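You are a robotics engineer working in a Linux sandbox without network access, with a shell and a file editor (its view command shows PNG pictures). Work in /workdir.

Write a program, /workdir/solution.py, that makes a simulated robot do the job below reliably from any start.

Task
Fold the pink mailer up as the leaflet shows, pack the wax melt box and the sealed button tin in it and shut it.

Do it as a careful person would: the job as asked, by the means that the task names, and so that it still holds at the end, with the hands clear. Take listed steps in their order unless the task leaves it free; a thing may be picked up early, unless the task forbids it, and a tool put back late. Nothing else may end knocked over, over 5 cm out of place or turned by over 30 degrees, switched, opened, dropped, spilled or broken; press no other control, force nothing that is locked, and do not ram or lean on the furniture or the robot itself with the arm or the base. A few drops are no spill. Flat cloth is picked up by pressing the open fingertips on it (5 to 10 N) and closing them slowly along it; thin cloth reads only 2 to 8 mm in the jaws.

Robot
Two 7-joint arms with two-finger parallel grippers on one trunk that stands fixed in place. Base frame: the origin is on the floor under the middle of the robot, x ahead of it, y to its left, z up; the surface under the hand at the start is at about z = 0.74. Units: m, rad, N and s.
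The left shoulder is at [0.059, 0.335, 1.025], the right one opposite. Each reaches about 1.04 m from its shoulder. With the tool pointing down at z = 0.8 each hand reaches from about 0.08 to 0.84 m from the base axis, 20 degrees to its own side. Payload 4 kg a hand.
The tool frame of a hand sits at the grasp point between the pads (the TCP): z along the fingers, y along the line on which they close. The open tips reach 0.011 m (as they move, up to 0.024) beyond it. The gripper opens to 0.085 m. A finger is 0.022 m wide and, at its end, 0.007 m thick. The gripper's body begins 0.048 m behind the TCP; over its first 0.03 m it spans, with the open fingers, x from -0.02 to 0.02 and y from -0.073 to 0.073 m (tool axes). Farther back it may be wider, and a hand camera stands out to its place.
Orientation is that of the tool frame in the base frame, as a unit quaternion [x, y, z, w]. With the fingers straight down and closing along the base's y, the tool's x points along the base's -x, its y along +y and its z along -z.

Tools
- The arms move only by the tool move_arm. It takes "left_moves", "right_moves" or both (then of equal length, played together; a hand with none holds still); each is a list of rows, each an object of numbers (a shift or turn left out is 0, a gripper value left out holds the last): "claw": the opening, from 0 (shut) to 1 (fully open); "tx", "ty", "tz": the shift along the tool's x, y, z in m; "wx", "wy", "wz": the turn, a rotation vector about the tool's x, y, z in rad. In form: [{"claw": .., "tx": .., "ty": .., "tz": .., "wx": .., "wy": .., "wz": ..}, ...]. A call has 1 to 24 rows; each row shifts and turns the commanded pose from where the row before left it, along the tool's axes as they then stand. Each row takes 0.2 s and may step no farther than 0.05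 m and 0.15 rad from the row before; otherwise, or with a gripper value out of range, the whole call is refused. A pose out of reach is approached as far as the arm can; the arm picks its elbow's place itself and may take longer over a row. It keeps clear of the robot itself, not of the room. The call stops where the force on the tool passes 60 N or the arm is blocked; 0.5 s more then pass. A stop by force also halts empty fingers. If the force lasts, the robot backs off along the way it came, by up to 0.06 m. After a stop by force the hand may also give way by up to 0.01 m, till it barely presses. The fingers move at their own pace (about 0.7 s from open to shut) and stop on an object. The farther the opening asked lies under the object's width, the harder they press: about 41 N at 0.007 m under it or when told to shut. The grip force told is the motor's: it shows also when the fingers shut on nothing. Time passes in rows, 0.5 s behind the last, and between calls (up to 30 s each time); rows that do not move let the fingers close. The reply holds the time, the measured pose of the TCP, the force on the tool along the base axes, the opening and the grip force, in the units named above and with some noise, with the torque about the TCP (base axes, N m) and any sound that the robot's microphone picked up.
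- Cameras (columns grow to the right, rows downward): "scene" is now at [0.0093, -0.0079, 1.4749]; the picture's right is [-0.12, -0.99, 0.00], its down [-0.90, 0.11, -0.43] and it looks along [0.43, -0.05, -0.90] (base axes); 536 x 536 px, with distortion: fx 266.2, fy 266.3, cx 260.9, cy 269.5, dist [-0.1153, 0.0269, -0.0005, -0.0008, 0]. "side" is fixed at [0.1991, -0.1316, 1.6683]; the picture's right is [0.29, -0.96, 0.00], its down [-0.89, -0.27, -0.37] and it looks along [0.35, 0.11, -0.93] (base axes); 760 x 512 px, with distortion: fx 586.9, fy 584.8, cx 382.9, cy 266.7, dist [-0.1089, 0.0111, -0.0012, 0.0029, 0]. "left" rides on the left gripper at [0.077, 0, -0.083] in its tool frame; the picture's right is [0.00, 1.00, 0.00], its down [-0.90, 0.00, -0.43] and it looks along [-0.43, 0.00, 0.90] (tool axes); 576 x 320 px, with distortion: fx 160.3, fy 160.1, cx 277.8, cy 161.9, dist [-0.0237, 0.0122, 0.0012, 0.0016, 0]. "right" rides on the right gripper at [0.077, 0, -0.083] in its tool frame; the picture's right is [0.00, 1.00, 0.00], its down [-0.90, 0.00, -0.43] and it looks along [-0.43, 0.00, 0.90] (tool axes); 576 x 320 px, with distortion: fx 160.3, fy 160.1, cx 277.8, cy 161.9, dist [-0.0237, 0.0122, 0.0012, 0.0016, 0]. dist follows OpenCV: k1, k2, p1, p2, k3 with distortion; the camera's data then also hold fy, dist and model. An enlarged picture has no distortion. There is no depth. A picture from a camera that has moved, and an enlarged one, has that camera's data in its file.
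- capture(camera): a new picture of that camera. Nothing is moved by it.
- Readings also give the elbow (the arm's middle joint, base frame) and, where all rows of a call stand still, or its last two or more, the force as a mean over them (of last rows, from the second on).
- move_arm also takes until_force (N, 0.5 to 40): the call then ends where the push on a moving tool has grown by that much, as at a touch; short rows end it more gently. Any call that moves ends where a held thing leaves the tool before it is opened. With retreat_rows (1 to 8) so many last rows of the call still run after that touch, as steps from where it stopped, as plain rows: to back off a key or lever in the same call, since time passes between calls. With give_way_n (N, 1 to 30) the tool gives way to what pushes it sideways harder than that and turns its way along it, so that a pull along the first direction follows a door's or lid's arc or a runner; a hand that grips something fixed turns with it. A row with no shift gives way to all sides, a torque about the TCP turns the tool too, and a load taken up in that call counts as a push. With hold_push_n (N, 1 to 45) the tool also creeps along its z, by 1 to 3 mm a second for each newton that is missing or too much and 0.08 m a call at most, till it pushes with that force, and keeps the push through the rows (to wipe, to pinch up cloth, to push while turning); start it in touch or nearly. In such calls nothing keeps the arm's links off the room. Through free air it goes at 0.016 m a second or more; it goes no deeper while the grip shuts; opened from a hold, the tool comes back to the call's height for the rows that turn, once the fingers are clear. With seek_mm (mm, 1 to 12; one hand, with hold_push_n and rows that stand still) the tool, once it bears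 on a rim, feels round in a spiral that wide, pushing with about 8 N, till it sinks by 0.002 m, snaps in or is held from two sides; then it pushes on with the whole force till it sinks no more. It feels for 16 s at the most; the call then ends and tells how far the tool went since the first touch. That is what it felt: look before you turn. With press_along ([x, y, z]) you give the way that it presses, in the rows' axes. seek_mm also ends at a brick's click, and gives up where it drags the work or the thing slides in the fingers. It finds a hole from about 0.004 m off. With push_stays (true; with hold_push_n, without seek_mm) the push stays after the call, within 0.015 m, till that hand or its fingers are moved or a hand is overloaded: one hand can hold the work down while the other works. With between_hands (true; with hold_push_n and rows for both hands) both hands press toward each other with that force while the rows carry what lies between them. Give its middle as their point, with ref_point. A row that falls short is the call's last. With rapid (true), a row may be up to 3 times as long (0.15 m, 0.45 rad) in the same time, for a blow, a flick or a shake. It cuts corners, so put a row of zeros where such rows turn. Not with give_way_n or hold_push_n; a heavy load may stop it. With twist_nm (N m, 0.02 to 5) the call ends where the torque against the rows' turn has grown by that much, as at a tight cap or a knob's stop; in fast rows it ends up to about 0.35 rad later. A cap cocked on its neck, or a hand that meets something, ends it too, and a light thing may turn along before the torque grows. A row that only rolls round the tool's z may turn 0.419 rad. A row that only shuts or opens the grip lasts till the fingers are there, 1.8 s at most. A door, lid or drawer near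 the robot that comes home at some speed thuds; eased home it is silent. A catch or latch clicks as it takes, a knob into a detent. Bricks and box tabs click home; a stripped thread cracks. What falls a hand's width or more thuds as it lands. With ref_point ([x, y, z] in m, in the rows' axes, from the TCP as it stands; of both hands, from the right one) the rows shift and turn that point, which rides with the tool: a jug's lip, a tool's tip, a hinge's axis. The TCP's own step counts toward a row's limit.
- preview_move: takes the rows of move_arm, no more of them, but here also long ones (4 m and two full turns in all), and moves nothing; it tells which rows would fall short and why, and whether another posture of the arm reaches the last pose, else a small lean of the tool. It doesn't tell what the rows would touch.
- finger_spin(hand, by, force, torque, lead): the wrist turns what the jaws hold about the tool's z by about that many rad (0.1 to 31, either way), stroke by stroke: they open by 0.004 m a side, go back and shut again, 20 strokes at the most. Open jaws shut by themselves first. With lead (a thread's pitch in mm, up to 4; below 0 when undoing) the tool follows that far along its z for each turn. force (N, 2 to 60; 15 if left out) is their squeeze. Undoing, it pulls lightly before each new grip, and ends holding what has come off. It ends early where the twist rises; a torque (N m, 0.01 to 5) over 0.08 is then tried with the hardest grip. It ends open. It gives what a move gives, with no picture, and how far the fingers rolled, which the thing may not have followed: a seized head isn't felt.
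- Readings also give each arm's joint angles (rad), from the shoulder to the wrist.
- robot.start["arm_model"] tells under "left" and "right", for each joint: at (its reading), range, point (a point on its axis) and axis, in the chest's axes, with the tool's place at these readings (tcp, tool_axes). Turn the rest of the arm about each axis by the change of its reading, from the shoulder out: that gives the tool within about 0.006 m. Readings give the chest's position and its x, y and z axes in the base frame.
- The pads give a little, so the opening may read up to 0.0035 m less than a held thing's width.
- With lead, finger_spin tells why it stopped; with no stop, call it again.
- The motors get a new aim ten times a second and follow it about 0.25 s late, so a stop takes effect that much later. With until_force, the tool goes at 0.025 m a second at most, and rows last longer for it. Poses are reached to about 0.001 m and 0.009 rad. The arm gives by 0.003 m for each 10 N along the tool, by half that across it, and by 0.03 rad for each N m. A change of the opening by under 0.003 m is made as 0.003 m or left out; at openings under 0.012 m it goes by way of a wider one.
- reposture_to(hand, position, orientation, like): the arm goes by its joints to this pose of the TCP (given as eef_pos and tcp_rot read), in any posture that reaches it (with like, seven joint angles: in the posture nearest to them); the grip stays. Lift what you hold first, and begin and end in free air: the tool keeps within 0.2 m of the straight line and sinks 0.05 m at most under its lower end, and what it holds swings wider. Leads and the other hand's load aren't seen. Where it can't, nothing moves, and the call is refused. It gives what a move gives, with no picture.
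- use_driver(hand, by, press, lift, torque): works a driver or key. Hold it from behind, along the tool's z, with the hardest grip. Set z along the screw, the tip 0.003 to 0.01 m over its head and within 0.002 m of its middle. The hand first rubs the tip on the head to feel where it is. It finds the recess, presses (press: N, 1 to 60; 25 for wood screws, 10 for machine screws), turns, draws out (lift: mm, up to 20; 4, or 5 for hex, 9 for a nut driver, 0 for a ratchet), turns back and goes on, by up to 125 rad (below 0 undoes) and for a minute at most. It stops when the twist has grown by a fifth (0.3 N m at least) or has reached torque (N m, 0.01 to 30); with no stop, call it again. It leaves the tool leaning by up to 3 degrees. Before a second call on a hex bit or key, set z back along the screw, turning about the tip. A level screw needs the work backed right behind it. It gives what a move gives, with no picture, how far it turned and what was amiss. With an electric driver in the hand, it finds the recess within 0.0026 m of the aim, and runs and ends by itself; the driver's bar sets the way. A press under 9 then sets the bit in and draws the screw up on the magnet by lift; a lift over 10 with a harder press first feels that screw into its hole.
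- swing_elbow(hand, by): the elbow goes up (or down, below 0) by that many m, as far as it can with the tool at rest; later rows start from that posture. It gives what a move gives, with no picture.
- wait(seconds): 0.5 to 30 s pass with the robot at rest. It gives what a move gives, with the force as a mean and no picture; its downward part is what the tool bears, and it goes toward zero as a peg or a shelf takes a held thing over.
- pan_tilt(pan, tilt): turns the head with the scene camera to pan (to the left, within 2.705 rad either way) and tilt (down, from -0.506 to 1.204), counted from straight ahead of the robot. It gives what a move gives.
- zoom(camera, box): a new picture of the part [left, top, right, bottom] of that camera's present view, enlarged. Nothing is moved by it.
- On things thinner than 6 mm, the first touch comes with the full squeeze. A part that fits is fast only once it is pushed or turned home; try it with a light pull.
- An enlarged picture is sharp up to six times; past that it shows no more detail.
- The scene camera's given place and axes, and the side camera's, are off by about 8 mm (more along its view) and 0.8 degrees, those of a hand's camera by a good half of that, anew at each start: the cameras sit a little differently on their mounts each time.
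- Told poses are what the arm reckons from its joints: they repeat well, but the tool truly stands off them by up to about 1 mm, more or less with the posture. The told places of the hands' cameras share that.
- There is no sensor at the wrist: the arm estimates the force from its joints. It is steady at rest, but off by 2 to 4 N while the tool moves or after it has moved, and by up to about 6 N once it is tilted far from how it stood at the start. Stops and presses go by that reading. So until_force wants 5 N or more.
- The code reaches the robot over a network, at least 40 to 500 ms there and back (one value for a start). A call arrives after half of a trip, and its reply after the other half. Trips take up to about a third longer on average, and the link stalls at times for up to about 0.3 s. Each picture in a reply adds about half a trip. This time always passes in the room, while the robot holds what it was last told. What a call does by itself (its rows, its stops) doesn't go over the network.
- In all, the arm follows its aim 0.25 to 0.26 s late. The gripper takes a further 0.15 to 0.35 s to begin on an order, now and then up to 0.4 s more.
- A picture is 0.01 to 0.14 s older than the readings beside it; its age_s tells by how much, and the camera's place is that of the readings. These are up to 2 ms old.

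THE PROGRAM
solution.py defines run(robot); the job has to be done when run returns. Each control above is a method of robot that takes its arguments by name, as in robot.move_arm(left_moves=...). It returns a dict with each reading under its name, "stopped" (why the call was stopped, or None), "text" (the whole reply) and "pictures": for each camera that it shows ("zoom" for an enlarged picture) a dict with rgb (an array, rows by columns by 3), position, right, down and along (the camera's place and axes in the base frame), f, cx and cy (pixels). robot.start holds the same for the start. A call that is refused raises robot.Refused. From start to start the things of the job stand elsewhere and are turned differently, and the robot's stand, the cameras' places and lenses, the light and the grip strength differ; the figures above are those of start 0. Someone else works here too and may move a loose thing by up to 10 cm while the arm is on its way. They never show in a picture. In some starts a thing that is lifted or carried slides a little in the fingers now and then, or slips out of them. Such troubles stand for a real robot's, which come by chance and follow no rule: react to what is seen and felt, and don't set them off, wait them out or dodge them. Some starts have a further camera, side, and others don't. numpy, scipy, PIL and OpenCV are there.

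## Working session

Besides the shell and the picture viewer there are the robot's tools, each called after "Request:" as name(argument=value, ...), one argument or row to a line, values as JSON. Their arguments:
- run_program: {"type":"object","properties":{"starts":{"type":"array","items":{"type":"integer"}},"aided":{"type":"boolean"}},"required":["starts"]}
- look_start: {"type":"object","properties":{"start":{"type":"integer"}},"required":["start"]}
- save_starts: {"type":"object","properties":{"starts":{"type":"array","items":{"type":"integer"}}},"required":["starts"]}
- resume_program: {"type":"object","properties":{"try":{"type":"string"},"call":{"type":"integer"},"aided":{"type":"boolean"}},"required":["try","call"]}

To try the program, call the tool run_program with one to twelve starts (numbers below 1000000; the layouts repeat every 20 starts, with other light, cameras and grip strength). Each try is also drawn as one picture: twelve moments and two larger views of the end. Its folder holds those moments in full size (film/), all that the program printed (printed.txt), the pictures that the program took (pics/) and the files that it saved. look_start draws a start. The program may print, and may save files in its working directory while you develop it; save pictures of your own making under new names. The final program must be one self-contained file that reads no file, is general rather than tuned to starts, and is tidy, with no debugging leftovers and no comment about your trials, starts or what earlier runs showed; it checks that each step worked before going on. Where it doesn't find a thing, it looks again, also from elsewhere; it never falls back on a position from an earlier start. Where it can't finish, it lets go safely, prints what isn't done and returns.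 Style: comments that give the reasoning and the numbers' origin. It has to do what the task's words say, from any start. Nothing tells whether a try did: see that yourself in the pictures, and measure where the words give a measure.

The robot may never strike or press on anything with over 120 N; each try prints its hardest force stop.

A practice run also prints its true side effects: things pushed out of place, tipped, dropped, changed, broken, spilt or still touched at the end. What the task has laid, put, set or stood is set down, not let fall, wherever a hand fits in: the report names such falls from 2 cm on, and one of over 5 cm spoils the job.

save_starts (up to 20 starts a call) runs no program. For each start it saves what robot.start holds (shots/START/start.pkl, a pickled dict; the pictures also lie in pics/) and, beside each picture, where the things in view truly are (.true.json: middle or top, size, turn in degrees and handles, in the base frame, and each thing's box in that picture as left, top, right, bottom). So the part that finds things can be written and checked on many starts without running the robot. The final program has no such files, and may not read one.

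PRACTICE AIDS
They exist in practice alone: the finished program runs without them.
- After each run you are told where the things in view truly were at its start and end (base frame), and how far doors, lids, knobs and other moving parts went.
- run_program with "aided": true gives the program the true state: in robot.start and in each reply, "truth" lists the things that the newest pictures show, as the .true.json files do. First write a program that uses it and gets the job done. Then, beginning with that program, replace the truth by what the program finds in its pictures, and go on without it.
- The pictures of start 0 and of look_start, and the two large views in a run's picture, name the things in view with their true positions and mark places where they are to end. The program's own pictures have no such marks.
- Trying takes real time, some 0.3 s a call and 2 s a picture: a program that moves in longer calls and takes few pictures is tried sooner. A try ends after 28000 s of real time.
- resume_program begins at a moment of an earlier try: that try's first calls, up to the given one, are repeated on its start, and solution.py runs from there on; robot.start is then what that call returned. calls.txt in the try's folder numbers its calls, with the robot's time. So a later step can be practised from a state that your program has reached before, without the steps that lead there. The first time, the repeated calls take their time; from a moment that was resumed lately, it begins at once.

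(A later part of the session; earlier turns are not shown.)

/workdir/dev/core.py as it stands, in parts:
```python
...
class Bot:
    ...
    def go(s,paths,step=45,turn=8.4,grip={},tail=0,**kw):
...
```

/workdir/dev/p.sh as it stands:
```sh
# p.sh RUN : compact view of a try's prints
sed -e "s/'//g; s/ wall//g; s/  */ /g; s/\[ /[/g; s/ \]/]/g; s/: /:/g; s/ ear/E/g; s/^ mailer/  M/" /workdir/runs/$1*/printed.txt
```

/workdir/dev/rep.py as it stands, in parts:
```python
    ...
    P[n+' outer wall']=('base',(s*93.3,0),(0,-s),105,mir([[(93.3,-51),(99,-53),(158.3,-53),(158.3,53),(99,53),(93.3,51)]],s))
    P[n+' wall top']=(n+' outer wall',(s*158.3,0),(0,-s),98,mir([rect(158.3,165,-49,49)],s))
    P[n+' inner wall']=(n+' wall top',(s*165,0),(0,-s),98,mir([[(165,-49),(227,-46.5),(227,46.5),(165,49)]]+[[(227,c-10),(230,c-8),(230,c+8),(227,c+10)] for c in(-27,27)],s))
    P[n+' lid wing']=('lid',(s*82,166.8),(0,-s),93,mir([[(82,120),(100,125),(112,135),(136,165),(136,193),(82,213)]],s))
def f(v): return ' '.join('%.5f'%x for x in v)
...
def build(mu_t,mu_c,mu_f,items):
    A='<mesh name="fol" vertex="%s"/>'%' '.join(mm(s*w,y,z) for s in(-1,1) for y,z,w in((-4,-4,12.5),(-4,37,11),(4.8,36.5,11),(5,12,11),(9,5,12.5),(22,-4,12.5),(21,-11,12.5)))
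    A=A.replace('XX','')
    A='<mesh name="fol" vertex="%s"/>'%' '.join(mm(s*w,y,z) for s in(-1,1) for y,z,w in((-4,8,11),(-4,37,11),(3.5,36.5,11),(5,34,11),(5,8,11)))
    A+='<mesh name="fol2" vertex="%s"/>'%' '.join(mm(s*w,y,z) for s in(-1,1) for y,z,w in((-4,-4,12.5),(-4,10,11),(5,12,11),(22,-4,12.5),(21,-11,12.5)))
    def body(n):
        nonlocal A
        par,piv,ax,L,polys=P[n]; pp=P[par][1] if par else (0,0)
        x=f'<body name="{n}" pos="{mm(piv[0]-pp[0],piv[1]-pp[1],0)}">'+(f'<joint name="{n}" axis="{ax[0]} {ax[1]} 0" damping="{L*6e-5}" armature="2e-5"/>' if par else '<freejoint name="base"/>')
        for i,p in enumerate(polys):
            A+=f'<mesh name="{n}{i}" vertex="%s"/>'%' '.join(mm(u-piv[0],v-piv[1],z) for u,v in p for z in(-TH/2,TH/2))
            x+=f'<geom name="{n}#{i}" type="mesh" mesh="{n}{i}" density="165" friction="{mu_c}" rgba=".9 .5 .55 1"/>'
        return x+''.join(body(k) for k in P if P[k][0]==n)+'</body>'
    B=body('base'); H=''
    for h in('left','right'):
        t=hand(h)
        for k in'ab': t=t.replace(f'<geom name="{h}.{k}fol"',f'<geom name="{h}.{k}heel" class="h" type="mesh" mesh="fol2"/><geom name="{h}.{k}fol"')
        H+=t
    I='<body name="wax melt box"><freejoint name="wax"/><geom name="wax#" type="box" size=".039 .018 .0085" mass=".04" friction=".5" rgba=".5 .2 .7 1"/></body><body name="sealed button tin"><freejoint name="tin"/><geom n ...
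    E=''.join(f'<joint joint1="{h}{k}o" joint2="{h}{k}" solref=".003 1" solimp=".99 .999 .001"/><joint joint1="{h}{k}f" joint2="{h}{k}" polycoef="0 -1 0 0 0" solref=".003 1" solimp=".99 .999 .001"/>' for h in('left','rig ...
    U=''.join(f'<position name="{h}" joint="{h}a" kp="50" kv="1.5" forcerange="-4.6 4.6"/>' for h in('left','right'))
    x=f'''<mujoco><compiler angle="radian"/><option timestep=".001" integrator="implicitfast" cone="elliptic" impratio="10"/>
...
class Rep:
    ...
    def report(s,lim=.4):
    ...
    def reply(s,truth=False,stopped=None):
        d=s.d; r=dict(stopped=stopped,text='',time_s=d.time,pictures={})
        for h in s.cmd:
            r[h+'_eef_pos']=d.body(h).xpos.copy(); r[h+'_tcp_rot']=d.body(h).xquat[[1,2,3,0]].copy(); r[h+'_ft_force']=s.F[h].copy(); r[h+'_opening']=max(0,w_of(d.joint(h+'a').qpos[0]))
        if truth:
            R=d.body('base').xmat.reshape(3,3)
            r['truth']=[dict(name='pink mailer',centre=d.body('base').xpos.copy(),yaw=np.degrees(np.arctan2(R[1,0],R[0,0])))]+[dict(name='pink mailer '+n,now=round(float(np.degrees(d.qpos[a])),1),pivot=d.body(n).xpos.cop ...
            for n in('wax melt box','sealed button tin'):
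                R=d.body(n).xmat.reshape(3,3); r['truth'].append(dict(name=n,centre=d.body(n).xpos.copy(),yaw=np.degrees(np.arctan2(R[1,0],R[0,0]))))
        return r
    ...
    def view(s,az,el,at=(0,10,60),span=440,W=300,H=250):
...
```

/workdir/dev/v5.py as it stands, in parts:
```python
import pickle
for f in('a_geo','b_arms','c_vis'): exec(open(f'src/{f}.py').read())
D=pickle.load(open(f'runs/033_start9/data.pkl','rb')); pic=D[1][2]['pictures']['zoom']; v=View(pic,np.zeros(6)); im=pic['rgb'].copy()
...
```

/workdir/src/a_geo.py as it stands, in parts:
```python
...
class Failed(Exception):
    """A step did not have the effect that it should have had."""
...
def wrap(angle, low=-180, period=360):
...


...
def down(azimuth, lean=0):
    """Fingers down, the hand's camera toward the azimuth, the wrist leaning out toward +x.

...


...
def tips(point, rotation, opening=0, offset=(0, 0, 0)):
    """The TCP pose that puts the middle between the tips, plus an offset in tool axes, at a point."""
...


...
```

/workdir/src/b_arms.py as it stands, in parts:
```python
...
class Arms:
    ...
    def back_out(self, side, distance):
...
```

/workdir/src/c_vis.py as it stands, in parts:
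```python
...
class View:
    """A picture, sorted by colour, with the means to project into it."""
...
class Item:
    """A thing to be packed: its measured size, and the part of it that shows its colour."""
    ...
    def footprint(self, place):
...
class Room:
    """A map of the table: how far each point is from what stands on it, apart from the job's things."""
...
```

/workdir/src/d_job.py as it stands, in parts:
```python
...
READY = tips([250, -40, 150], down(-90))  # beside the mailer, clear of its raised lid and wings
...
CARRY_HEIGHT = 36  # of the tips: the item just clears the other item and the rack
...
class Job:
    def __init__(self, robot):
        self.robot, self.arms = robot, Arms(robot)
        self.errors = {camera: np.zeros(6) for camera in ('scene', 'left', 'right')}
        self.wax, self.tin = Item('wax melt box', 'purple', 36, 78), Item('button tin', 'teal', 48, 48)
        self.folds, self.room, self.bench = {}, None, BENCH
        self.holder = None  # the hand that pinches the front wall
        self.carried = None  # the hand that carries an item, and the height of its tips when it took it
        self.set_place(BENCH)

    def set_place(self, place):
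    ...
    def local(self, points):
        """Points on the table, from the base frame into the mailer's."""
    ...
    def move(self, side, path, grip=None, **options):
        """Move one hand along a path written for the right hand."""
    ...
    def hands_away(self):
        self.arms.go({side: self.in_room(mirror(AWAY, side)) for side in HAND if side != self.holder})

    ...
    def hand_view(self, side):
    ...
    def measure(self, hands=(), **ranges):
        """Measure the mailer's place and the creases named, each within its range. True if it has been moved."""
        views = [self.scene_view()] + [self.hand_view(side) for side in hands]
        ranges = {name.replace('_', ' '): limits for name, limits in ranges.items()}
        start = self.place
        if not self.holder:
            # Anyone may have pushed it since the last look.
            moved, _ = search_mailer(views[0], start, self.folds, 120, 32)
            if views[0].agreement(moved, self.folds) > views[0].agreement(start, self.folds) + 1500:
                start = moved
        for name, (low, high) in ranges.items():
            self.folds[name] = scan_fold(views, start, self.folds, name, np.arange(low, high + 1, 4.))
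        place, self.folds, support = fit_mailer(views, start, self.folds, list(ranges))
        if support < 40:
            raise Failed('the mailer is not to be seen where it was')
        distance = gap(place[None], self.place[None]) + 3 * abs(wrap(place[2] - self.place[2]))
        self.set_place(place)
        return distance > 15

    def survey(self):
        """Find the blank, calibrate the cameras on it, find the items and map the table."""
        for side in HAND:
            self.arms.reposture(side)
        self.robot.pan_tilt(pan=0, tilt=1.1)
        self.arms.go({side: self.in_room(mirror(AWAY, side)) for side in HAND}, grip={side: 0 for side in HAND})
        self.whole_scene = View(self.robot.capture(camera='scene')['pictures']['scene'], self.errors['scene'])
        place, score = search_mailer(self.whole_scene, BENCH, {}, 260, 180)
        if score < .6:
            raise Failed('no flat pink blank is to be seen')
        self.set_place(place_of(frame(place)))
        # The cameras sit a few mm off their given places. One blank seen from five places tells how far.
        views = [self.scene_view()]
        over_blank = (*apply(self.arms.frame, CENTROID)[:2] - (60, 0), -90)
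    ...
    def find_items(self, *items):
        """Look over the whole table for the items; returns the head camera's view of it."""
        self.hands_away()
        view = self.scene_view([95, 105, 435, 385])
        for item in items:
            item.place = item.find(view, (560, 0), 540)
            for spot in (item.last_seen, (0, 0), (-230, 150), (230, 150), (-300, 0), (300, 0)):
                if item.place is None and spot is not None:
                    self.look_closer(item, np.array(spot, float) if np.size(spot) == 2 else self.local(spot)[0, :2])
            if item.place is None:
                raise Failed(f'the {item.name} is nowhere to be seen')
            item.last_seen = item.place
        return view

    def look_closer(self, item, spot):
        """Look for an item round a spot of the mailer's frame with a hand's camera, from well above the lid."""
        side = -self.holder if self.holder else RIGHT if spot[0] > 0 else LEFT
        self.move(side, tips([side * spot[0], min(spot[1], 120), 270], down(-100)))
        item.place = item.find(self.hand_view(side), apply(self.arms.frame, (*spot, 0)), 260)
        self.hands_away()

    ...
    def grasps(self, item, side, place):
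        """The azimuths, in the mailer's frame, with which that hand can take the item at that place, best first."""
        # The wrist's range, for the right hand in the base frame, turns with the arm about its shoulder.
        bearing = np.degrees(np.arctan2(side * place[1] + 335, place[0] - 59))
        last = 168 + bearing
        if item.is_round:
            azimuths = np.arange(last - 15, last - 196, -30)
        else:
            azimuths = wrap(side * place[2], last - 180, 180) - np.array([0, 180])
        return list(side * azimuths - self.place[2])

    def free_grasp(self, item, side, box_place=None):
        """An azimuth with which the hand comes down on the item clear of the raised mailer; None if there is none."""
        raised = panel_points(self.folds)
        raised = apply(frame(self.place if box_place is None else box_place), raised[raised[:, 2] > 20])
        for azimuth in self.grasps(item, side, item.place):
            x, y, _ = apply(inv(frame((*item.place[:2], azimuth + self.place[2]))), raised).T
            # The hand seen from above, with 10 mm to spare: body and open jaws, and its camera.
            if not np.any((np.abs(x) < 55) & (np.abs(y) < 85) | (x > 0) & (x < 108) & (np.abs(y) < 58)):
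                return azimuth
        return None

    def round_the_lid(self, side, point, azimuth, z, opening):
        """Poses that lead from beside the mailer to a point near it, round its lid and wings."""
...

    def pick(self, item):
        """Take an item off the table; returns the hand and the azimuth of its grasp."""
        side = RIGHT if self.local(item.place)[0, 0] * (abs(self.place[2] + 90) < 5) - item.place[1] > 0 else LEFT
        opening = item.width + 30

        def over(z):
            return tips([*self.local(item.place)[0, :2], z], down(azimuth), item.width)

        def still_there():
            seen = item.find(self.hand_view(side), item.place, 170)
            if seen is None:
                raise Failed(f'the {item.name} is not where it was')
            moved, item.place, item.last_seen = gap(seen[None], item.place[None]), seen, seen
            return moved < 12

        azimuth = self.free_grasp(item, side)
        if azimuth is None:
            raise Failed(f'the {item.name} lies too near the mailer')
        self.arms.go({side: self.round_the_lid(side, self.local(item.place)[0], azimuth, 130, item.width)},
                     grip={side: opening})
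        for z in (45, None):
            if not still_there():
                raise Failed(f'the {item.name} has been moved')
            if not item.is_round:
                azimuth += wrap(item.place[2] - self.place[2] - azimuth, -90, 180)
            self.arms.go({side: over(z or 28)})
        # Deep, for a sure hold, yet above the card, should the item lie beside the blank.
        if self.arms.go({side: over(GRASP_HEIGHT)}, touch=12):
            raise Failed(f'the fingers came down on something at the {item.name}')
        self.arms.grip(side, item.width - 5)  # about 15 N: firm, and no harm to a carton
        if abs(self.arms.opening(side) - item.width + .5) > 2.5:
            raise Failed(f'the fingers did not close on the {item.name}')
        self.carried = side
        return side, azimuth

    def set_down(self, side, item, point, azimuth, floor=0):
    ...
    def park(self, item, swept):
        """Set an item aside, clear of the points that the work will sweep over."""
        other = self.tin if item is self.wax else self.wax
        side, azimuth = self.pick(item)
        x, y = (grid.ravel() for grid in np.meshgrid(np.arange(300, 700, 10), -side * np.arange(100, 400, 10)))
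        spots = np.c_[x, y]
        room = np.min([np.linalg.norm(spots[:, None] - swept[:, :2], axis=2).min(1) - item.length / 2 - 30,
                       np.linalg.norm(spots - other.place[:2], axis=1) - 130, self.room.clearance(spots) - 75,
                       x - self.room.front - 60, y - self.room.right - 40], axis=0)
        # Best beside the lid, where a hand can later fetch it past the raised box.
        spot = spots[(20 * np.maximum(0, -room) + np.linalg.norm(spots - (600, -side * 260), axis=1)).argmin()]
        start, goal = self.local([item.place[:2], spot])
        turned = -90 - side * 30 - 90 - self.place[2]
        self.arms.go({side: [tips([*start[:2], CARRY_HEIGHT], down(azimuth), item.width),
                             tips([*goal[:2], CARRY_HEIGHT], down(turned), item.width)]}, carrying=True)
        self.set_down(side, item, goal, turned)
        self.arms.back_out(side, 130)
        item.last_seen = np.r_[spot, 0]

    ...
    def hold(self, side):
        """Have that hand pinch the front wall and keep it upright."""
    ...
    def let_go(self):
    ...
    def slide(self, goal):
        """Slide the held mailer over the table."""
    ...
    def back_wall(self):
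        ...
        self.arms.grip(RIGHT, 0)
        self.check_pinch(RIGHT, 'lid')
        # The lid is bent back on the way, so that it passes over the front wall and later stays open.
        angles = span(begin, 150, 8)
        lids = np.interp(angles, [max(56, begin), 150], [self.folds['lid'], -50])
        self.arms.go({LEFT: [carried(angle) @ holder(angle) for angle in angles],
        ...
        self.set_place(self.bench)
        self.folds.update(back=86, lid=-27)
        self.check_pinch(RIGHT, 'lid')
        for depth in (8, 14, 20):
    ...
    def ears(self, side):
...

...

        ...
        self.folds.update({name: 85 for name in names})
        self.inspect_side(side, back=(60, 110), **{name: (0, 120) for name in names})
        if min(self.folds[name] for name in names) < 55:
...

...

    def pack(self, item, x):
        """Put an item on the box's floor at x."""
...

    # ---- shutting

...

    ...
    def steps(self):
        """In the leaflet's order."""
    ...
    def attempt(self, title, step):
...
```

```bash
cd /workdir && python3 - <<'E'
s=open('src/d_job.py').read()
def rep(a,b,n=1):
    global s
    assert s.count(a)>=1,a
    s=s.replace(a,b)
rep("        ranges = {name.replace('_', ' '): limits for name, limits in ranges.items()}\n","")
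rep("""        last = 168 + bearing
        if item.is_round:
            azimuths = np.arange(last - 15, last - 196, -30)
        else:
            azimuths = wrap(side * place[2], last - 180, 180) - np.array([0, 180])
        return list(side * azimuths - self.place[2])""","""        last = 162 + bearing
        if item.is_round:
            azimuths = np.arange(last - 12, last - 200, -30)
        else:
            azimuths = wrap(side * place[2], last - 180, 180) - np.array([0, 180])
        return list(side * azimuths[azimuths > last - 250] - self.place[2])""")
rep('''    def pick(self, item):
        """Take an item off the table; returns the hand and the azimuth of its grasp."""
        side = RIGHT if self.local(item.place)[0, 0] * (abs(self.place[2] + 90) < 5) - item.place[1] > 0 else LEFT
        opening = item.width + 30

''','''    def pick(self, item, side):
        """Take an item off the table; returns the azimuth of the grasp."""
''')
rep("grip={side: opening})\n        for z in","grip={side: item.width + 30})\n        for z in")
rep("        return side, azimuth\n","        return azimuth\n")
rep("""        side, azimuth = self.pick(item)
        x, y = (grid""","""        side = RIGHT if item.place[1] < 0 else LEFT
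        azimuth = self.pick(item, side)
        x, y = (grid""")
rep("turned = -90 - side * 30 - 90 - self.place[2]","turned = 150 * side - self.place[2]")
a=s.index("            for spot in (item.last_seen"); b=s.index("            if item.place is None:\n                raise Failed(f'the {item.name} is nowhere")
s=s[:a]+'''            spots = [(0, 0), (-230, 150), (230, 150), (-300, 0), (300, 0)]
            if item.last_seen is not None:
                spots.insert(0, self.local(item.last_seen)[0, :2])
            while item.place is None and spots:
                self.look_closer(item, spots.pop(0))
'''+s[b:]
rep("side = -self.holder if self.holder else RIGHT if spot[0] > 0 else LEFT\n        self.move(side, tips([side * spot[0], min(spot[1], 120), 270], down(-100)))","side = RIGHT if spot[0] > 0 else LEFT\n        self.move(side, tips([side * spot[0], min(spot[1], 120), 250], down(-110)))")
rep("for side in HAND if side != self.holder})","for side in HAND})")
a=s.index("    def pack(self"); b=s.index("    # ---- shutting")
s=s[:a]+'''    def in_box(self, item):
        return item.place is not None and np.all(np.abs(self.local(item.place)[0, :2]) < (76, 42))

    def pack(self, item, x):
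        """Put an item on the box's floor at x."""
        self.let_go()
        self.find_items(item)
        self.measure()
        side = RIGHT if self.local(item.place)[0, 0] > 0 else LEFT
        if not self.in_box(item):
            self.make_way(item, side)
            self.bring(item, side, x)
        self.look_in(item, side)
        if item is self.wax and self.local(item.footprint(item.place))[:, 0].max() > -19:
            self.push_aside(item, side)
            self.look_in(item, side)
        self.move(side, READY)

    def make_way(self, item, side):
        """If the raised lid is in the way of the hand, slide the box off over the table where it lay flat."""
        if self.free_grasp(item, side) is not None:
            return
        goals = [self.bench + (dx, side * dy, 0) for dy in range(0, 131, 10) for dx in (0, -20, -40)]
        clear = (goal for goal in goals if self.free_grasp(item, side, goal + (6, -6 * side, 0)) is not None)
        self.hold(side)
        self.slide(next(clear, goals[-1]))
        self.let_go()
        self.hands_away()
        self.measure()

    def bring(self, item, side, x):
        def over(x, y, z):
            return tips([x, y, z], down(-90), item.width)

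        azimuth = self.pick(item, side)
        way = self.round_the_lid(side, self.local(item.place)[0], azimuth, CARRY_HEIGHT, item.width)[::-1]
        # Low all the way, and over the wall with only 10 mm to spare, so that a slip is no long fall.
        way += [over(side * 180, -10, CARRY_HEIGHT), over(side * 150, -10, WALL + 18), over(x, -6, WALL + 18), over(x, 0, 55)]
        self.arms.go({side: way}, carrying=True)
        self.set_down(side, item, (x, 0), -90, CARD)
        self.arms.go({side: over(x, 0, 60)})

    def look_in(self, item, side):
        self.move(side, tips([0, 5, 115], down(-90)), 70)
        self.measure([side])
        item.place = item.find(self.hand_view(side), self.place, 130, CARD)
        if not self.in_box(item):
            raise Failed(f'the {item.name} is not to be seen in the box')

    def push_aside(self, item, side):
        """The open hand is too wide to set an item by a wall; closed fingers push it over to make room for the next."""
        x, y, _ = self.local(item.place)[0]

        def finger(x, z):
            return tips([x, np.clip(y, -15, 15), z], down(-90))

        behind = min(50, self.local(item.footprint(item.place))[:, 0].max() + 14)
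        self.arms.go({side: finger(behind, 100)}, grip={side: 0}, dwell=4)
        self.arms.go({side: finger(behind, 30)})
        if not self.arms.go({side: finger(behind, 12)}, touch=8):
            self.arms.go({side: [finger(-18, 12), finger(-8, 12)]}, step=10)
        self.arms.back_out(side, 70)

'''+s[b:]
open('src/d_job.py','w').write(s)
E
cat > dev/sim.py <<'E'
"""the program's motions on the replica, with the truth in place of the pictures. sim.py X Y FIRST LAST"""
import sys,pickle; sys.path.insert(0,'dev')
from rep import Rep
for f in('a_geo','b_arms','c_vis','d_job'): exec(open(f'src/{f}.py').read())
np.set_printoptions(precision=1,suppress=True,linewidth=200)
def key(n): return n.replace('pink mailer ','').replace('wall top','top').replace(' wall','').replace('lid wing','wing').replace('tuck ','')
def truth(r): return {key(t['name']):t for t in r.reply(True)['truth']}
def measure(s,hands=(),**ranges):
    T=truth(s.robot); m=T['pink mailer']; s.set_place([*m['centre'][:2]*1000,m['yaw']]); s.folds.update({k:T[k]['now'] for k in ranges}); return False
Job.measure=measure; Job.hand_view=Job.scene_view=lambda s,*a:None
def find(s,*a):
    t=truth(r)[{'button tin':'sealed button tin'}.get(s.name,s.name)]; return np.array([*t['centre'][:2]*1000,t['yaw']])
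Item.find=find
_r=Rep.reply
def reply(s,*a,**k):
    x=_r(s,*a,**k); x['text']='heard: click'; return x
Rep.reply=reply
def make(x,y,**k):
    global r,j
    r=Rep((x/1000,y/1000),**k); r.pics=False; j=Job(r); j.set_place([x,y,-90]); j.hands_away(); return r,j
def play(a,b):
    for t,f in j.steps()[a:b]:
        print(t); 
        try: f()
        except Failed as e: print('FAILED',e)
        r.report(1.5)
def save(n): pickle.dump((r.save(),{k:v for k,v in j.__dict__.items() if k not in('robot','arms')},{k:v for k,v in j.arms.__dict__.items() if k!='robot'}),open(f'dev/n_{n}.pkl','wb'))
def load(n,**k):
    global r,j
    r=Rep(**k); r.pics=False; a,b,c=pickle.load(open(f'dev/n_{n}.pkl','rb')); r.load(a); j=Job(r); j.__dict__.update(b); j.arms.__dict__.update(c)
exec(sys.argv[1])
E
time timeout 560 python3 dev/sim.py "make(380,-18); play(2,8); save('box'); r.quiet=True; play(8,10); save('packed'); play(10,13); save('wings'); play(13,14)" 2>&1 | cut -c1-420
```

```text
fold the front wall
    C: base-Lfe 5, base-Rfe 5, Lfe-Louter 3, L.apad-base 22, L.bpad-base 23, Rfe-Router 3, R.afol-front 7, R.apad-front 3, R.apad-table 5, R.bfol-front 2, R.bpad-front 11, R.bpad-table 12
    A: front 72/71 | base [380.3 -18.  741.3] [-89.9  -0.    0. ]
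fold the back wall
    C: base-Lbe 48, base-Rbe 48, Lbe-Louter 5, Lfe-Louter 10, Rbe-Router 9, R.alink-Rbe 7, R.apad-lid 44, R.apad-Rwing 258, R.bpad-Rwing 252 [left j4=2.52]
    A: front 89/71, back 73/75, lid -25/-24, Lbe -5/-3, Ltop 2/3, Rbe -2/-3, Rwing 2/0 | base [455.1   1.2 742.1] [-90.    0.   -0.8]
fold the right ears
    C: R.bpad-Rbe 6, R.bpad-Rfe 5
    A: front 89/71, back 73/75, lid -26/-24, Lbe -4/-3, Ltop 2/3, Rfe 77/75, Rbe 79/77 | base [455.1   1.4 742.3] [-90.   0.  -1.]
fold the left ears
    C: L.apad-Lbe 5, L.apad-Lfe 6
    A: front 88/71, back 73/75, lid -25/-24, Lfe 77/75, Lbe 79/77, Ltop 2/3, Rfe 76/75, Rbe 78/77 | base [455.2   0.9 742.8] [-90.1   0.   -1.6]
lock the left wall
FAILED the left wall has not locked
    C: Lbe-Linner 59, Lbe-Louter 5, Lbe-Ltop 91, Lfe-Linner 16, Lfe-Louter 7, L.afol-back 2, L.apad-Louter 20, L.apad-Ltop 4, L.bpad-Linner 11
    A: front 88/71, back 73/75, lid -25/-24, Lfe 83/75, Lbe 80/77, Louter 44/46, Ltop 33/31, Linner 64/62, Rfe 75/75, Rbe 78/77, Router 3/5 | base [455.3   0.4 743. ] [-90.   -0.   -1.8]
lock the right wall
FAILED the right wall has not locked
    C: Lfe-Louter 3, Rbe-Rinner 136, Rbe-Router 4, Rbe-Rtop 77, Rfe-Rinner 12, Rfe-Router 18, R.apad-Rinner 38, R.bpad-Rinner 8, R.bpad-Router 14, R.bpad-Rtop 54
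    A: front 87/71, back 73/75, lid -25/-24, Lfe 83/75, Lbe 78/77, Louter 44/46, Ltop 31/31, Linner 63/62, Rfe 83/75, Rbe 80/77, Router 44/46, Rtop 45/43, Rinner 62/60 | base [455.4   1.4 743.6] [-90.1  -0.   -2.5]
pack the wax melt box
FAILED force
    C: L.apad-wax 25, L.bpad-Linner 56, L.bpad-wax 27
    A: front 70/71, back 70/75, lid -27/-24 | base [468.7 -84.3 741.3] [-88.4  -0.   -0. ]
pack the button tin
    C: L.apad-wax 24, L.bpad-wax 23, R.apad-tin 23, R.bpad-tin 23
    A: front 71/71, back 73/75, lid -26/-24 | base [463.4   2.  741.3] [-89.7   0.   -0. ]
crease the flap
FAILED the right hand does not hold the flap
    C: L.apad-wax 18, L.bpad-wax 17
    A: front 90/71, back 73/75, lid -25/-24 | base [455.1   0.2 741.4] [-90.    0.   -0.1]
fold the right wing
FAILED the right wing has not stayed folded
    C: R.apad-lid 2, R.apad-Rwing 2, R.palm-Rwing 3
    A: front 90/71, back 73/75, lid -25/-24, Rwing 9/7 | base [455.1   0.1 741.5] [-90.    0.   -0.1]
fold the left wing
FAILED the left wing has not stayed folded
    C: L.bpad-Lwing 2, L.bpad-lid 2, L.palm-Lwing 4
    A: front 89/71, back 75/75, lid -24/-24, Lwing 9/7, Rwing 7/7 | base [455.4   0.1 741.9] [-90.   -0.   -0.6]
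shut the lid
FAILED the lid has not stayed shut
    C: L.apad-Linner 18, L.bpad-Linner 19
    A: front 71/71, back 71/75, lid -26/-24, Lwing 7/7, Rwing 7/7 | base [455.5 -15.6 741.3] [-90.1   0.   -0. ]
real	1m30.997s
user	1m30.999s
sys	0m0.085s
```

```bash
cd /workdir && sh dev/p.sh 028 | cut -c1-170 | tail -12; sh dev/p.sh 029 | cut -c1-170 | tail -8; sh dev/p.sh 030 | cut -c1-170 | head -12
time timeout 560 python3 dev/sim.py "
make(440,0); play(2,4); r.rest[r.N.index('back wall')]=np.radians(87); play(4,8); save('box'); r.quiet=True; play(8,10); save('packed'); play(10,13); save('wings'); play(13,14)" 2>&1 | cut -c1-330 | tail -26
```

```text
[31 73s] 14 l:tip[-22.8 -66.4 28.2] e[-3. -1.7 1.] F[-5.3 -2.8 5.2] w2.9 r:tip[82.8 -16.9 87.2] e[3.2 0.3 12.8] F[9.4 9.2 28.5] w3.6
  M [-4.5 -1.4 1.] -91.0 0 {back:149.4, front:65.3, lid:-46.4, R backE:-27.9}
[33 84s] held l:tip[-22.4 -66. 27.9] e[-2.6 -1.3 0.7] F[-5.1 -1.9 3.3] w2.9 r:tip[82.5 -18.7 79.9] e[2.9 -1.3 5.5] F[8.6 6.4 12.5] w3.2
  M [-4.5 -1.4 1.] -91.0 0 {back:156.1, front:65.4, lid:-54.9, R backE:-58.1}
[39 92s] released l:tip[-20. -51.8 31.] e[-0.4 0.8 1.] F[-0.5 0.4 5.5] w2.9 r:tip[164.9 66.4 116.8] e[1.1 -1.2 -0.2] F[0.3 3.7 1.7] w54.9
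  M [-2.6 0.6 2.] -92.0 0 {back:87.2, front:89.8, L backE:-31.1, lid:-25.6, R backE:-31.1}
[43 102s]E r:tip[64.9 20.8 14.7] e[0.9 -0.8 -0.3] F[-1.9 2.4 1.4] w0.0
  M [-3.6 -0.4 2.] -92.0 0 {back:86.0, front:89.9, L backE:-31.1, lid:-25.8, R backE:-31.3}
[47 109s]E r:tip[65. -22.1 15.5] e[1. -0.5 0.5] F[1.2 2.3 1.1] w0.0
  M [-3.6 -0.4 2.] -92.0 0 {back:84.8, front:89.9, L backE:-31.1, lid:-25.9, R backE:-31.3, R frontE:142.7}
[49 112s]Es
  M [-3.6 -0.4 2.] -92.0 0 {back:84.6, front:89.9, L backE:-31.1, lid:-25.9, R backE:-31.3, R frontE:76.5}
[112 227s] jaw l:tip[-20.9 -52.7 29.6] e[-0.5 0.2 -0.3] F[1.7 0.4 -3.4] w2.9 r:tip[75.1 0.3 32.1] e[1.7 0.4 1.] F[-2.1 1.4 2.6] w44.5
  M [-0.1 -0.5 1.] -92.0 0 {back:82.6, front:89.8, L backE:85.8, L frontE:85.9, L inner:60.5, L outer:48.6, R backE:89.6, R frontE:89.6, R inner:51.9, R outer:90.1, R top
[117 233s] 13 r:tip[88.8 -0.4 31.5] e[0.1 -0.3 1.4] F[-5.3 1.7 -0.3] w17.2
  M [1.9 -0.4 2.] -92.0 0 {back:83.2, front:89.8, L backE:85.8, L frontE:85.9, L inner:60.5, L outer:48.6, R backE:89.3, R frontE:89.4, R inner:88.9, R outer:89.1, R top:
[119 235s] click l:tip[-20.6 -52.5 29.5] e[-0.2 0.6 -0.4] F[2. 1.4 0.3] w2.9 r:tip[90.6 -0.3 30.8] e[0.7 -0.2 0.8] F[-4. 1.7 0.2] w9.2
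  M [-0.1 -0.5 2.] -92.0 0 {back:83.2, front:89.9, L backE:85.8, L frontE:86.0, L inner:60.5, L outer:48.6, R backE:89.5, R frontE:89.5, R inner:110.3, R outer:90.0, R to
[122 239s] side done
  M [-0.1 -0.5 2.] -91.0 0 {back:83.2, front:89.8, L backE:85.8, L frontE:85.9, L inner:60.5, L outer:48.6, R backE:89.5, R frontE:89.5, R inner:105.1, R outer:89.8, R to
 M (0.4,0.1,2.0) -91.0 back=78 front=90 Lbe=86 Lfe=80 Rbe=86 Rfe=79
[69 163s] nudge l:(-72,63,36) e(-2.2,1.8,-0.5) F(-3.3,3.2,-1.4) w0.0
 M (-0.6,-1.9,2.0) -91.0 back=93 front=90 Lbe=86 Lfe=80 lid=-27 Rbe=86 Rfe=79
[71 165s] nudged
 M (0.4,0.1,2.0) -91.0 back=90 front=90 Lbe=86 Lfe=80 lid=-27 Rbe=86 Rfe=79
 M (0.4,0.1,2.0) -91.0 back=90 front=90 Lbe=86 Lfe=80 lid=-27 Rbe=86 Rfe=79
[82 194s] jaw l:(-74,0.5,32) e(-0.7,0.4,0.6) F(2.1,0.4,0.6) w44.5 r:(20,-52,31) e(0.5,0.3,1.2) F(-1.1,1.8,5.1) w3.2
 M (0.4,0.1,2.0) -91.0 back=86 front=90 Lbe=90 Lfe=90 Linner=37 Louter=90 Ltop=98 lid=-27 Rbe=86 Rfe=79
[87 200s] 13 l:(-87,0.5,30) e(1.5,0.6,0.2) F(5.9,-0.3,0.5) w19.6
 M (-1.6,0.1,2.0) -91.0 back=86 front=90 Lbe=89 Lfe=89 Linner=74 Louter=89 Ltop=90 lid=-27 Rbe=86 Rfe=79
[89 203s] click l:(-91,0.6,32) e(-0.6,0.6,1.7) F(2.5,-0.0,3.7) w9.2 r:(20,-53,31) e(0.1,0.1,1.2) F(-4.1,1.3,0.2) w3.2
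 M (-0.6,0.1,2.0) -91.0 back=86 front=90 Lbe=90 Lfe=90 Linner=109 Louter=90 Ltop=71 lid=-27 Rbe=86 Rfe=79
    C: base-Linner 14, Lbe-Ltop 7, Lfe-Linner 2, Lfe-Louter 7, L.afol-back 3, L.apad-Louter 16, L.apad-Ltop 4, L.bpad-Linner 19
    A: front 88/71, back 87/87, lid -25/-24, Lfe 89/75, Lbe 89/79, Louter 89/46, Ltop 88/47, Linner 90/51, Rfe 75/75, Rbe 79/79, Router 3/5 | base [455.3   0.4 742.9] [-90.   -0.   -1.7]
lock the right wall
FAILED force
    C: base-Linner 2, Lbe-Ltop 2, Lfe-Linner 3, Rbe-Rinner 28, Rfe-Rinner 14, Rfe-Router 10, R.apad-Rinner 18, R.bpad-Rinner 8, R.bpad-Rtop 55
    A: front 90/71, back 87/87, lid -25/-24, Lfe 89/75, Lbe 89/79, Louter 89/46, Ltop 87/47, Linner 91/51, Rfe 88/75, Rbe 87/79, Router 76/38, Rtop 74/51, Rinner 33/19 | base [456.    4.8 744.6] [-89.5   2.   -0. ]
pack the wax melt box
    C: L.apad-wax 20, L.bpad-wax 20, R.apad-Rinner 3, R.bpad-Rtop 5
    A: front 86/71, back 86/87, lid -26/-24 | base [451.9  25.2 741.3] [-92.4  -0.   -0. ]
pack the button tin
FAILED the button tin is not to be seen in the box
    C: R.apad-Rinner 5, R.apad-tin 22, R.bpad-tin 22
    A: front 86/71, back 86/87, lid -26/-24 | base [477.8 163.4 741.3] [-97.1   0.   -0. ]
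crease the flap
    C: L.acpl-R.apad 8, L.adrv-R.afol 14, R.apad-flap 49, R.bpad-flap 49 [right j2=2.05]
    A: front 89/71, back 88/87, lid -24/-24, flap 57/55, Rwing -4/-2 | base [455.2  -0.  741.7] [-90.   -0.   -0.4]
fold the right wing
    C: L.afol-Linner 2, L.aheel-Linner 4, L.apad-Linner 2, Rwing-Rinner 44, R.apad-lid 11, R.bfol-Rwing 4, R.bpad-Rwing 29
    A: front 90/71, back 88/87, lid -24/-24, flap 55/55, Rwing 90/88 | base [455.2   0.8 742. ] [-90.   -0.3  -0.2]
fold the left wing
    C: Lwing-Linner 5, L.afol-Linner 12, L.afol-Lwing 2, L.aheel-Linner 5, L.alink-Linner 5, L.apad-Lwing 56, L.bpad-lid 47, R.blink-front 57
    A: front 89/71, back 86/87, lid -22/-22, flap 55/55, Lwing 86/88, Rwing 87/88 | base [455.3   2.1 742.3] [-90.1  -0.   -1.1]
shut the lid
FAILED the lid has not stayed shut
    C: front-flap 9, Lwing-Linner 92, L.apad-Linner 26, L.bpad-Linner 17, R.alink-lid 12, R.apad-lid 48, R.bpad-lid 6, R.bpad-flap 16
    A: front 66/71, back 93/87, lid 85/43, flap 20/71, Lwing 87/88, Rwing 88/88 | base [ 476.3 -117.9  741.6] [-63.9   0.    0.3]
real	1m48.423s
user	1m48.527s
sys	0m0.052s
```

```bash
cd /workdir && python3 - <<'E'
s=open('src/d_job.py').read()
s=s.replace("self.folds.update(back=86, lid=-27)","self.folds.update({'back': 86, 'lid': -27, 'left back ear': -31, 'right back ear': -31})")
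s=s.replace("**{name: (0, 120) for name in names})","**{name: (-40, 120) for name in names})")
open('src/d_job.py','w').write(s)
E
cat > dev/dbg.py <<'E'


# ======== development wrapper
import pickle, zlib, base64, traceback
TRUST = __TRUST__
STATE = __STATE__
LAST = __LAST__
def ns(v): return '('+','.join('%.1f'%x if abs(x)<9.95 else '%.0f'%x for x in v)+')'
def log(*a): open('log.txt','a').write(' '.join(map(str,a))+'\n')
def key(n): return n.replace('pink mailer ','').replace('wall top','top').replace(' wall','').replace('lid wing','wing').replace('tuck ','').replace('sealed ','')
def short(k): return k.replace('right ','R').replace('left ','L').replace('front ear','fe').replace('back ear','be')
class Proxy:
    def __init__(s,r): s.r=r; s.start=r.start; s.Refused=r.Refused; s.n=0; s.truth={}; s.fresh={}; s.t=0
    def __getattr__(s,name):
        f=getattr(s.r,name)
        def call(**k):
            r=f(**k); s.n+=1; s.t=r.get('time_s',s.t)
            if name in('capture','zoom'):
                T={key(t['name']):t for t in r.get('truth') or []}; s.truth.update(T); s.fresh.update(T)
            elif name=='move_arm':
                x=[l for l in r['text'].split('\n') if 'out of reach' in l or l.startswith('heard')]
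                if r['stopped']: x.append(r['stopped'][:90])
                x+=[f"{h[0]}F{ns(r[h+'_ft_force'])}" for h in('left','right') if np.linalg.norm(r[h+'_ft_force'])>42]
                if x: log(f'   {s.n}>',' | '.join(x).replace('hand out of reach, approached as far as the arm can','SHORT').replace(' at its end (1 is at the shoulder)','')[:200])
            return r
        return call
_vi=View.__init__
def vinit(s,picture,error,limbs=()): _vi(s,picture,error,limbs); s.args=(picture,error.copy(),limbs); VIEWS.append(s)
VIEWS=[]; View.__init__=vinit
def tplace(t): return np.array([t['centre'][0]*1000,t['centre'][1]*1000,t['yaw']])
def dump(kind,**k):
    pickle.dump(dict(kind=kind,call=P.n,truth=dict(P.truth),fresh=list(P.fresh),**k),open('data.pkl','ab'))
_measure=Job.measure
def measure(s,hands=(),**ranges):
    P.fresh={}; VIEWS.clear(); before=(s.place.copy(),dict(s.folds)); err=None; out=False
    try: out=_measure(s,hands,**ranges)
    except Failed as e: err=e
    if P.truth:
        dump('measure',views=[v.args for v in VIEWS],before=before,ranges=ranges,holder=s.holder,step=STEP[0])
        t=tplace(P.truth['pink mailer']); d=s.place-t; d[2]=wrap(d[2]); bad=('pink mailer' in P.fresh) and (np.abs(d)>(4,4,2.5)).any()
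        o=[f"{short(k)}={s.folds[k]:.0f}/{P.truth[k]['now']:.0f}"+'?'*(k not in P.fresh) for k in ranges if k in P.truth]
        o+=[f"[{short(k)} {v['now']:.0f}]" for k,v in sorted(P.fresh.items()) if 'now' in v and k not in ranges and abs(v['now']-s.folds.get(k,0))>9]
        log(f'  {P.n} M{ns(s.place)} err{ns(d)}'+'!'*int(bad),*o,'MOVED'*int(out),err or '')
        if TRUST:
            if bad or err: s.set_place(s.place-d); err=None
            for k in ranges:
                if k in P.fresh and abs(s.folds[k]-P.truth[k]['now'])>5: s.folds[k]=P.truth[k]['now']
    else: log(f'  {P.n} M{ns(s.place)}',*[f"{short(k)}={s.folds[k]:.0f}" for k in ranges],'MOVED'*int(out),err or '')
    if err: raise err
    return out
Job.measure=measure
_find=Item.find
def find(s,view,centre,reach,floor=0):
    f=_find(s,view,centre,reach,floor)
    if s.name in P.truth:
        t=tplace(P.truth[s.name]); dump('item',view=view.args,name=s.name,args=(centre,reach,floor))
        log(f'  {P.n} {s.name[:3]} true{ns(t)} z{P.truth[s.name]["centre"][2]*1000-TABLE:.0f}',None if f is None else 'err'+ns([*(f-t)[:2],wrap((f-t)[2],-90,180)*(not s.is_round)]))
    else: log(f'  {P.n} {s.name[:3]}',None if f is None else ns(f))
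    return f
Item.find=find
for _n in('park','drag','slide','withdraw','push_aside','look_closer','nudge'):
    def _w(s,*a,_f=getattr(Job,_n),_n=_n):
        log(f'  {P.n} {_n}',ns(a[0][-1]) if _n=='drag' else ns(a[0]) if _n=='slide' else ''); return _f(s,*a)
    setattr(Job,_n,_w)
STEP=['']
def pack_state(j,i):
    d={k:v for k,v in j.__dict__.items() if k not in('robot','arms','wax','tin','room','whole_scene')}
    w={k:v for k,v in j.whole_scene.__dict__.items() if k in('origin','axes','focal','centre','lens')}
    return base64.b64encode(zlib.compress(pickle.dumps((i,P.n,d,{k:v for k,v in j.arms.__dict__.items() if k in('frame','command','claw')},j.wax.__dict__,j.tin.__dict__,{**j.room.__dict__,'distance':j.room.distance.round().astype('i2')},w)))).decode()
_print=print
def print(*a): _print(*a); log('PRINT',*a)
def run(robot):
    global P
    P=Proxy(robot); j=Job(P); first=0
    if STATE:
        first,P.n,d,a,w,t,room,v=pickle.loads(zlib.decompress(base64.b64decode(STATE))); j.__dict__.update(d); j.arms.__dict__.update(a); j.wax.place,j.wax.last_seen=w['place'],w['last_seen']; j.tin.place,j.tin.last_seen=t['place'],t['last_seen']
        j.room=Room.__new__(Room); j.room.__dict__.update(room); j.whole_scene=View.__new__(View); j.whole_scene.__dict__.update(v,error=j.errors['scene'],red=np.zeros((536,536)))
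    for i,(title,step) in list(enumerate(j.steps()))[first:LAST]:
        STEP[0]=title; log(f'{i} {title} @{P.n} {P.t:.0f}s')
        if i: open(f'state_{i}.txt','w').write(pack_state(j,i))
        try:
            if not j.attempt(title,step): print('Not done:',title); return
        except Exception: log(traceback.format_exc()); raise
        if i==0: log('  bench',ns(j.bench),'front',j.room.front,'right',j.room.right,*[ns(e) for e in j.errors.values()]); P.truth and log('  err',ns(j.place-tplace(P.truth['pink mailer'])))
    open(f'state_{i+1}.txt','w').write(pack_state(j,i+1)); log(f'end @{P.n} {P.t:.0f}s'); print('done')
E
cat > dev/mk.py <<'E'
"""mk.py final | [trust=1] [last=N] [state=RUN:STEP]"""
import sys,glob
o=dict(a.split('=') if '=' in a else (a,1) for a in sys.argv[1:])
s=''.join(open(f).read() for f in sorted(glob.glob('/workdir/src/*.py')))
if 'final' not in o:
    st=None
    if 'state' in o:
        run,i=o['state'].split(':'); d=sorted(glob.glob(f'/workdir/runs/{run}*'))[0]; st=open(f'{d}/state_{i}.txt').read()
        print(d,[l for l in open(d+'/log.txt') if l.startswith(i+' ') or l.startswith('end')][0])
    s+=open('/workdir/dev/dbg.py').read().replace('__TRUST__',o.get('trust','0')).replace('__STATE__',repr(st)).replace('__LAST__',o.get('last','None'))
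open('/workdir/solution.py','w').write(s); compile(s,'s','exec')
E
python3 dev/mk.py trust=1 last=4 && wc solution.py
```

```text
 1381  8263 71211 solution.py
```

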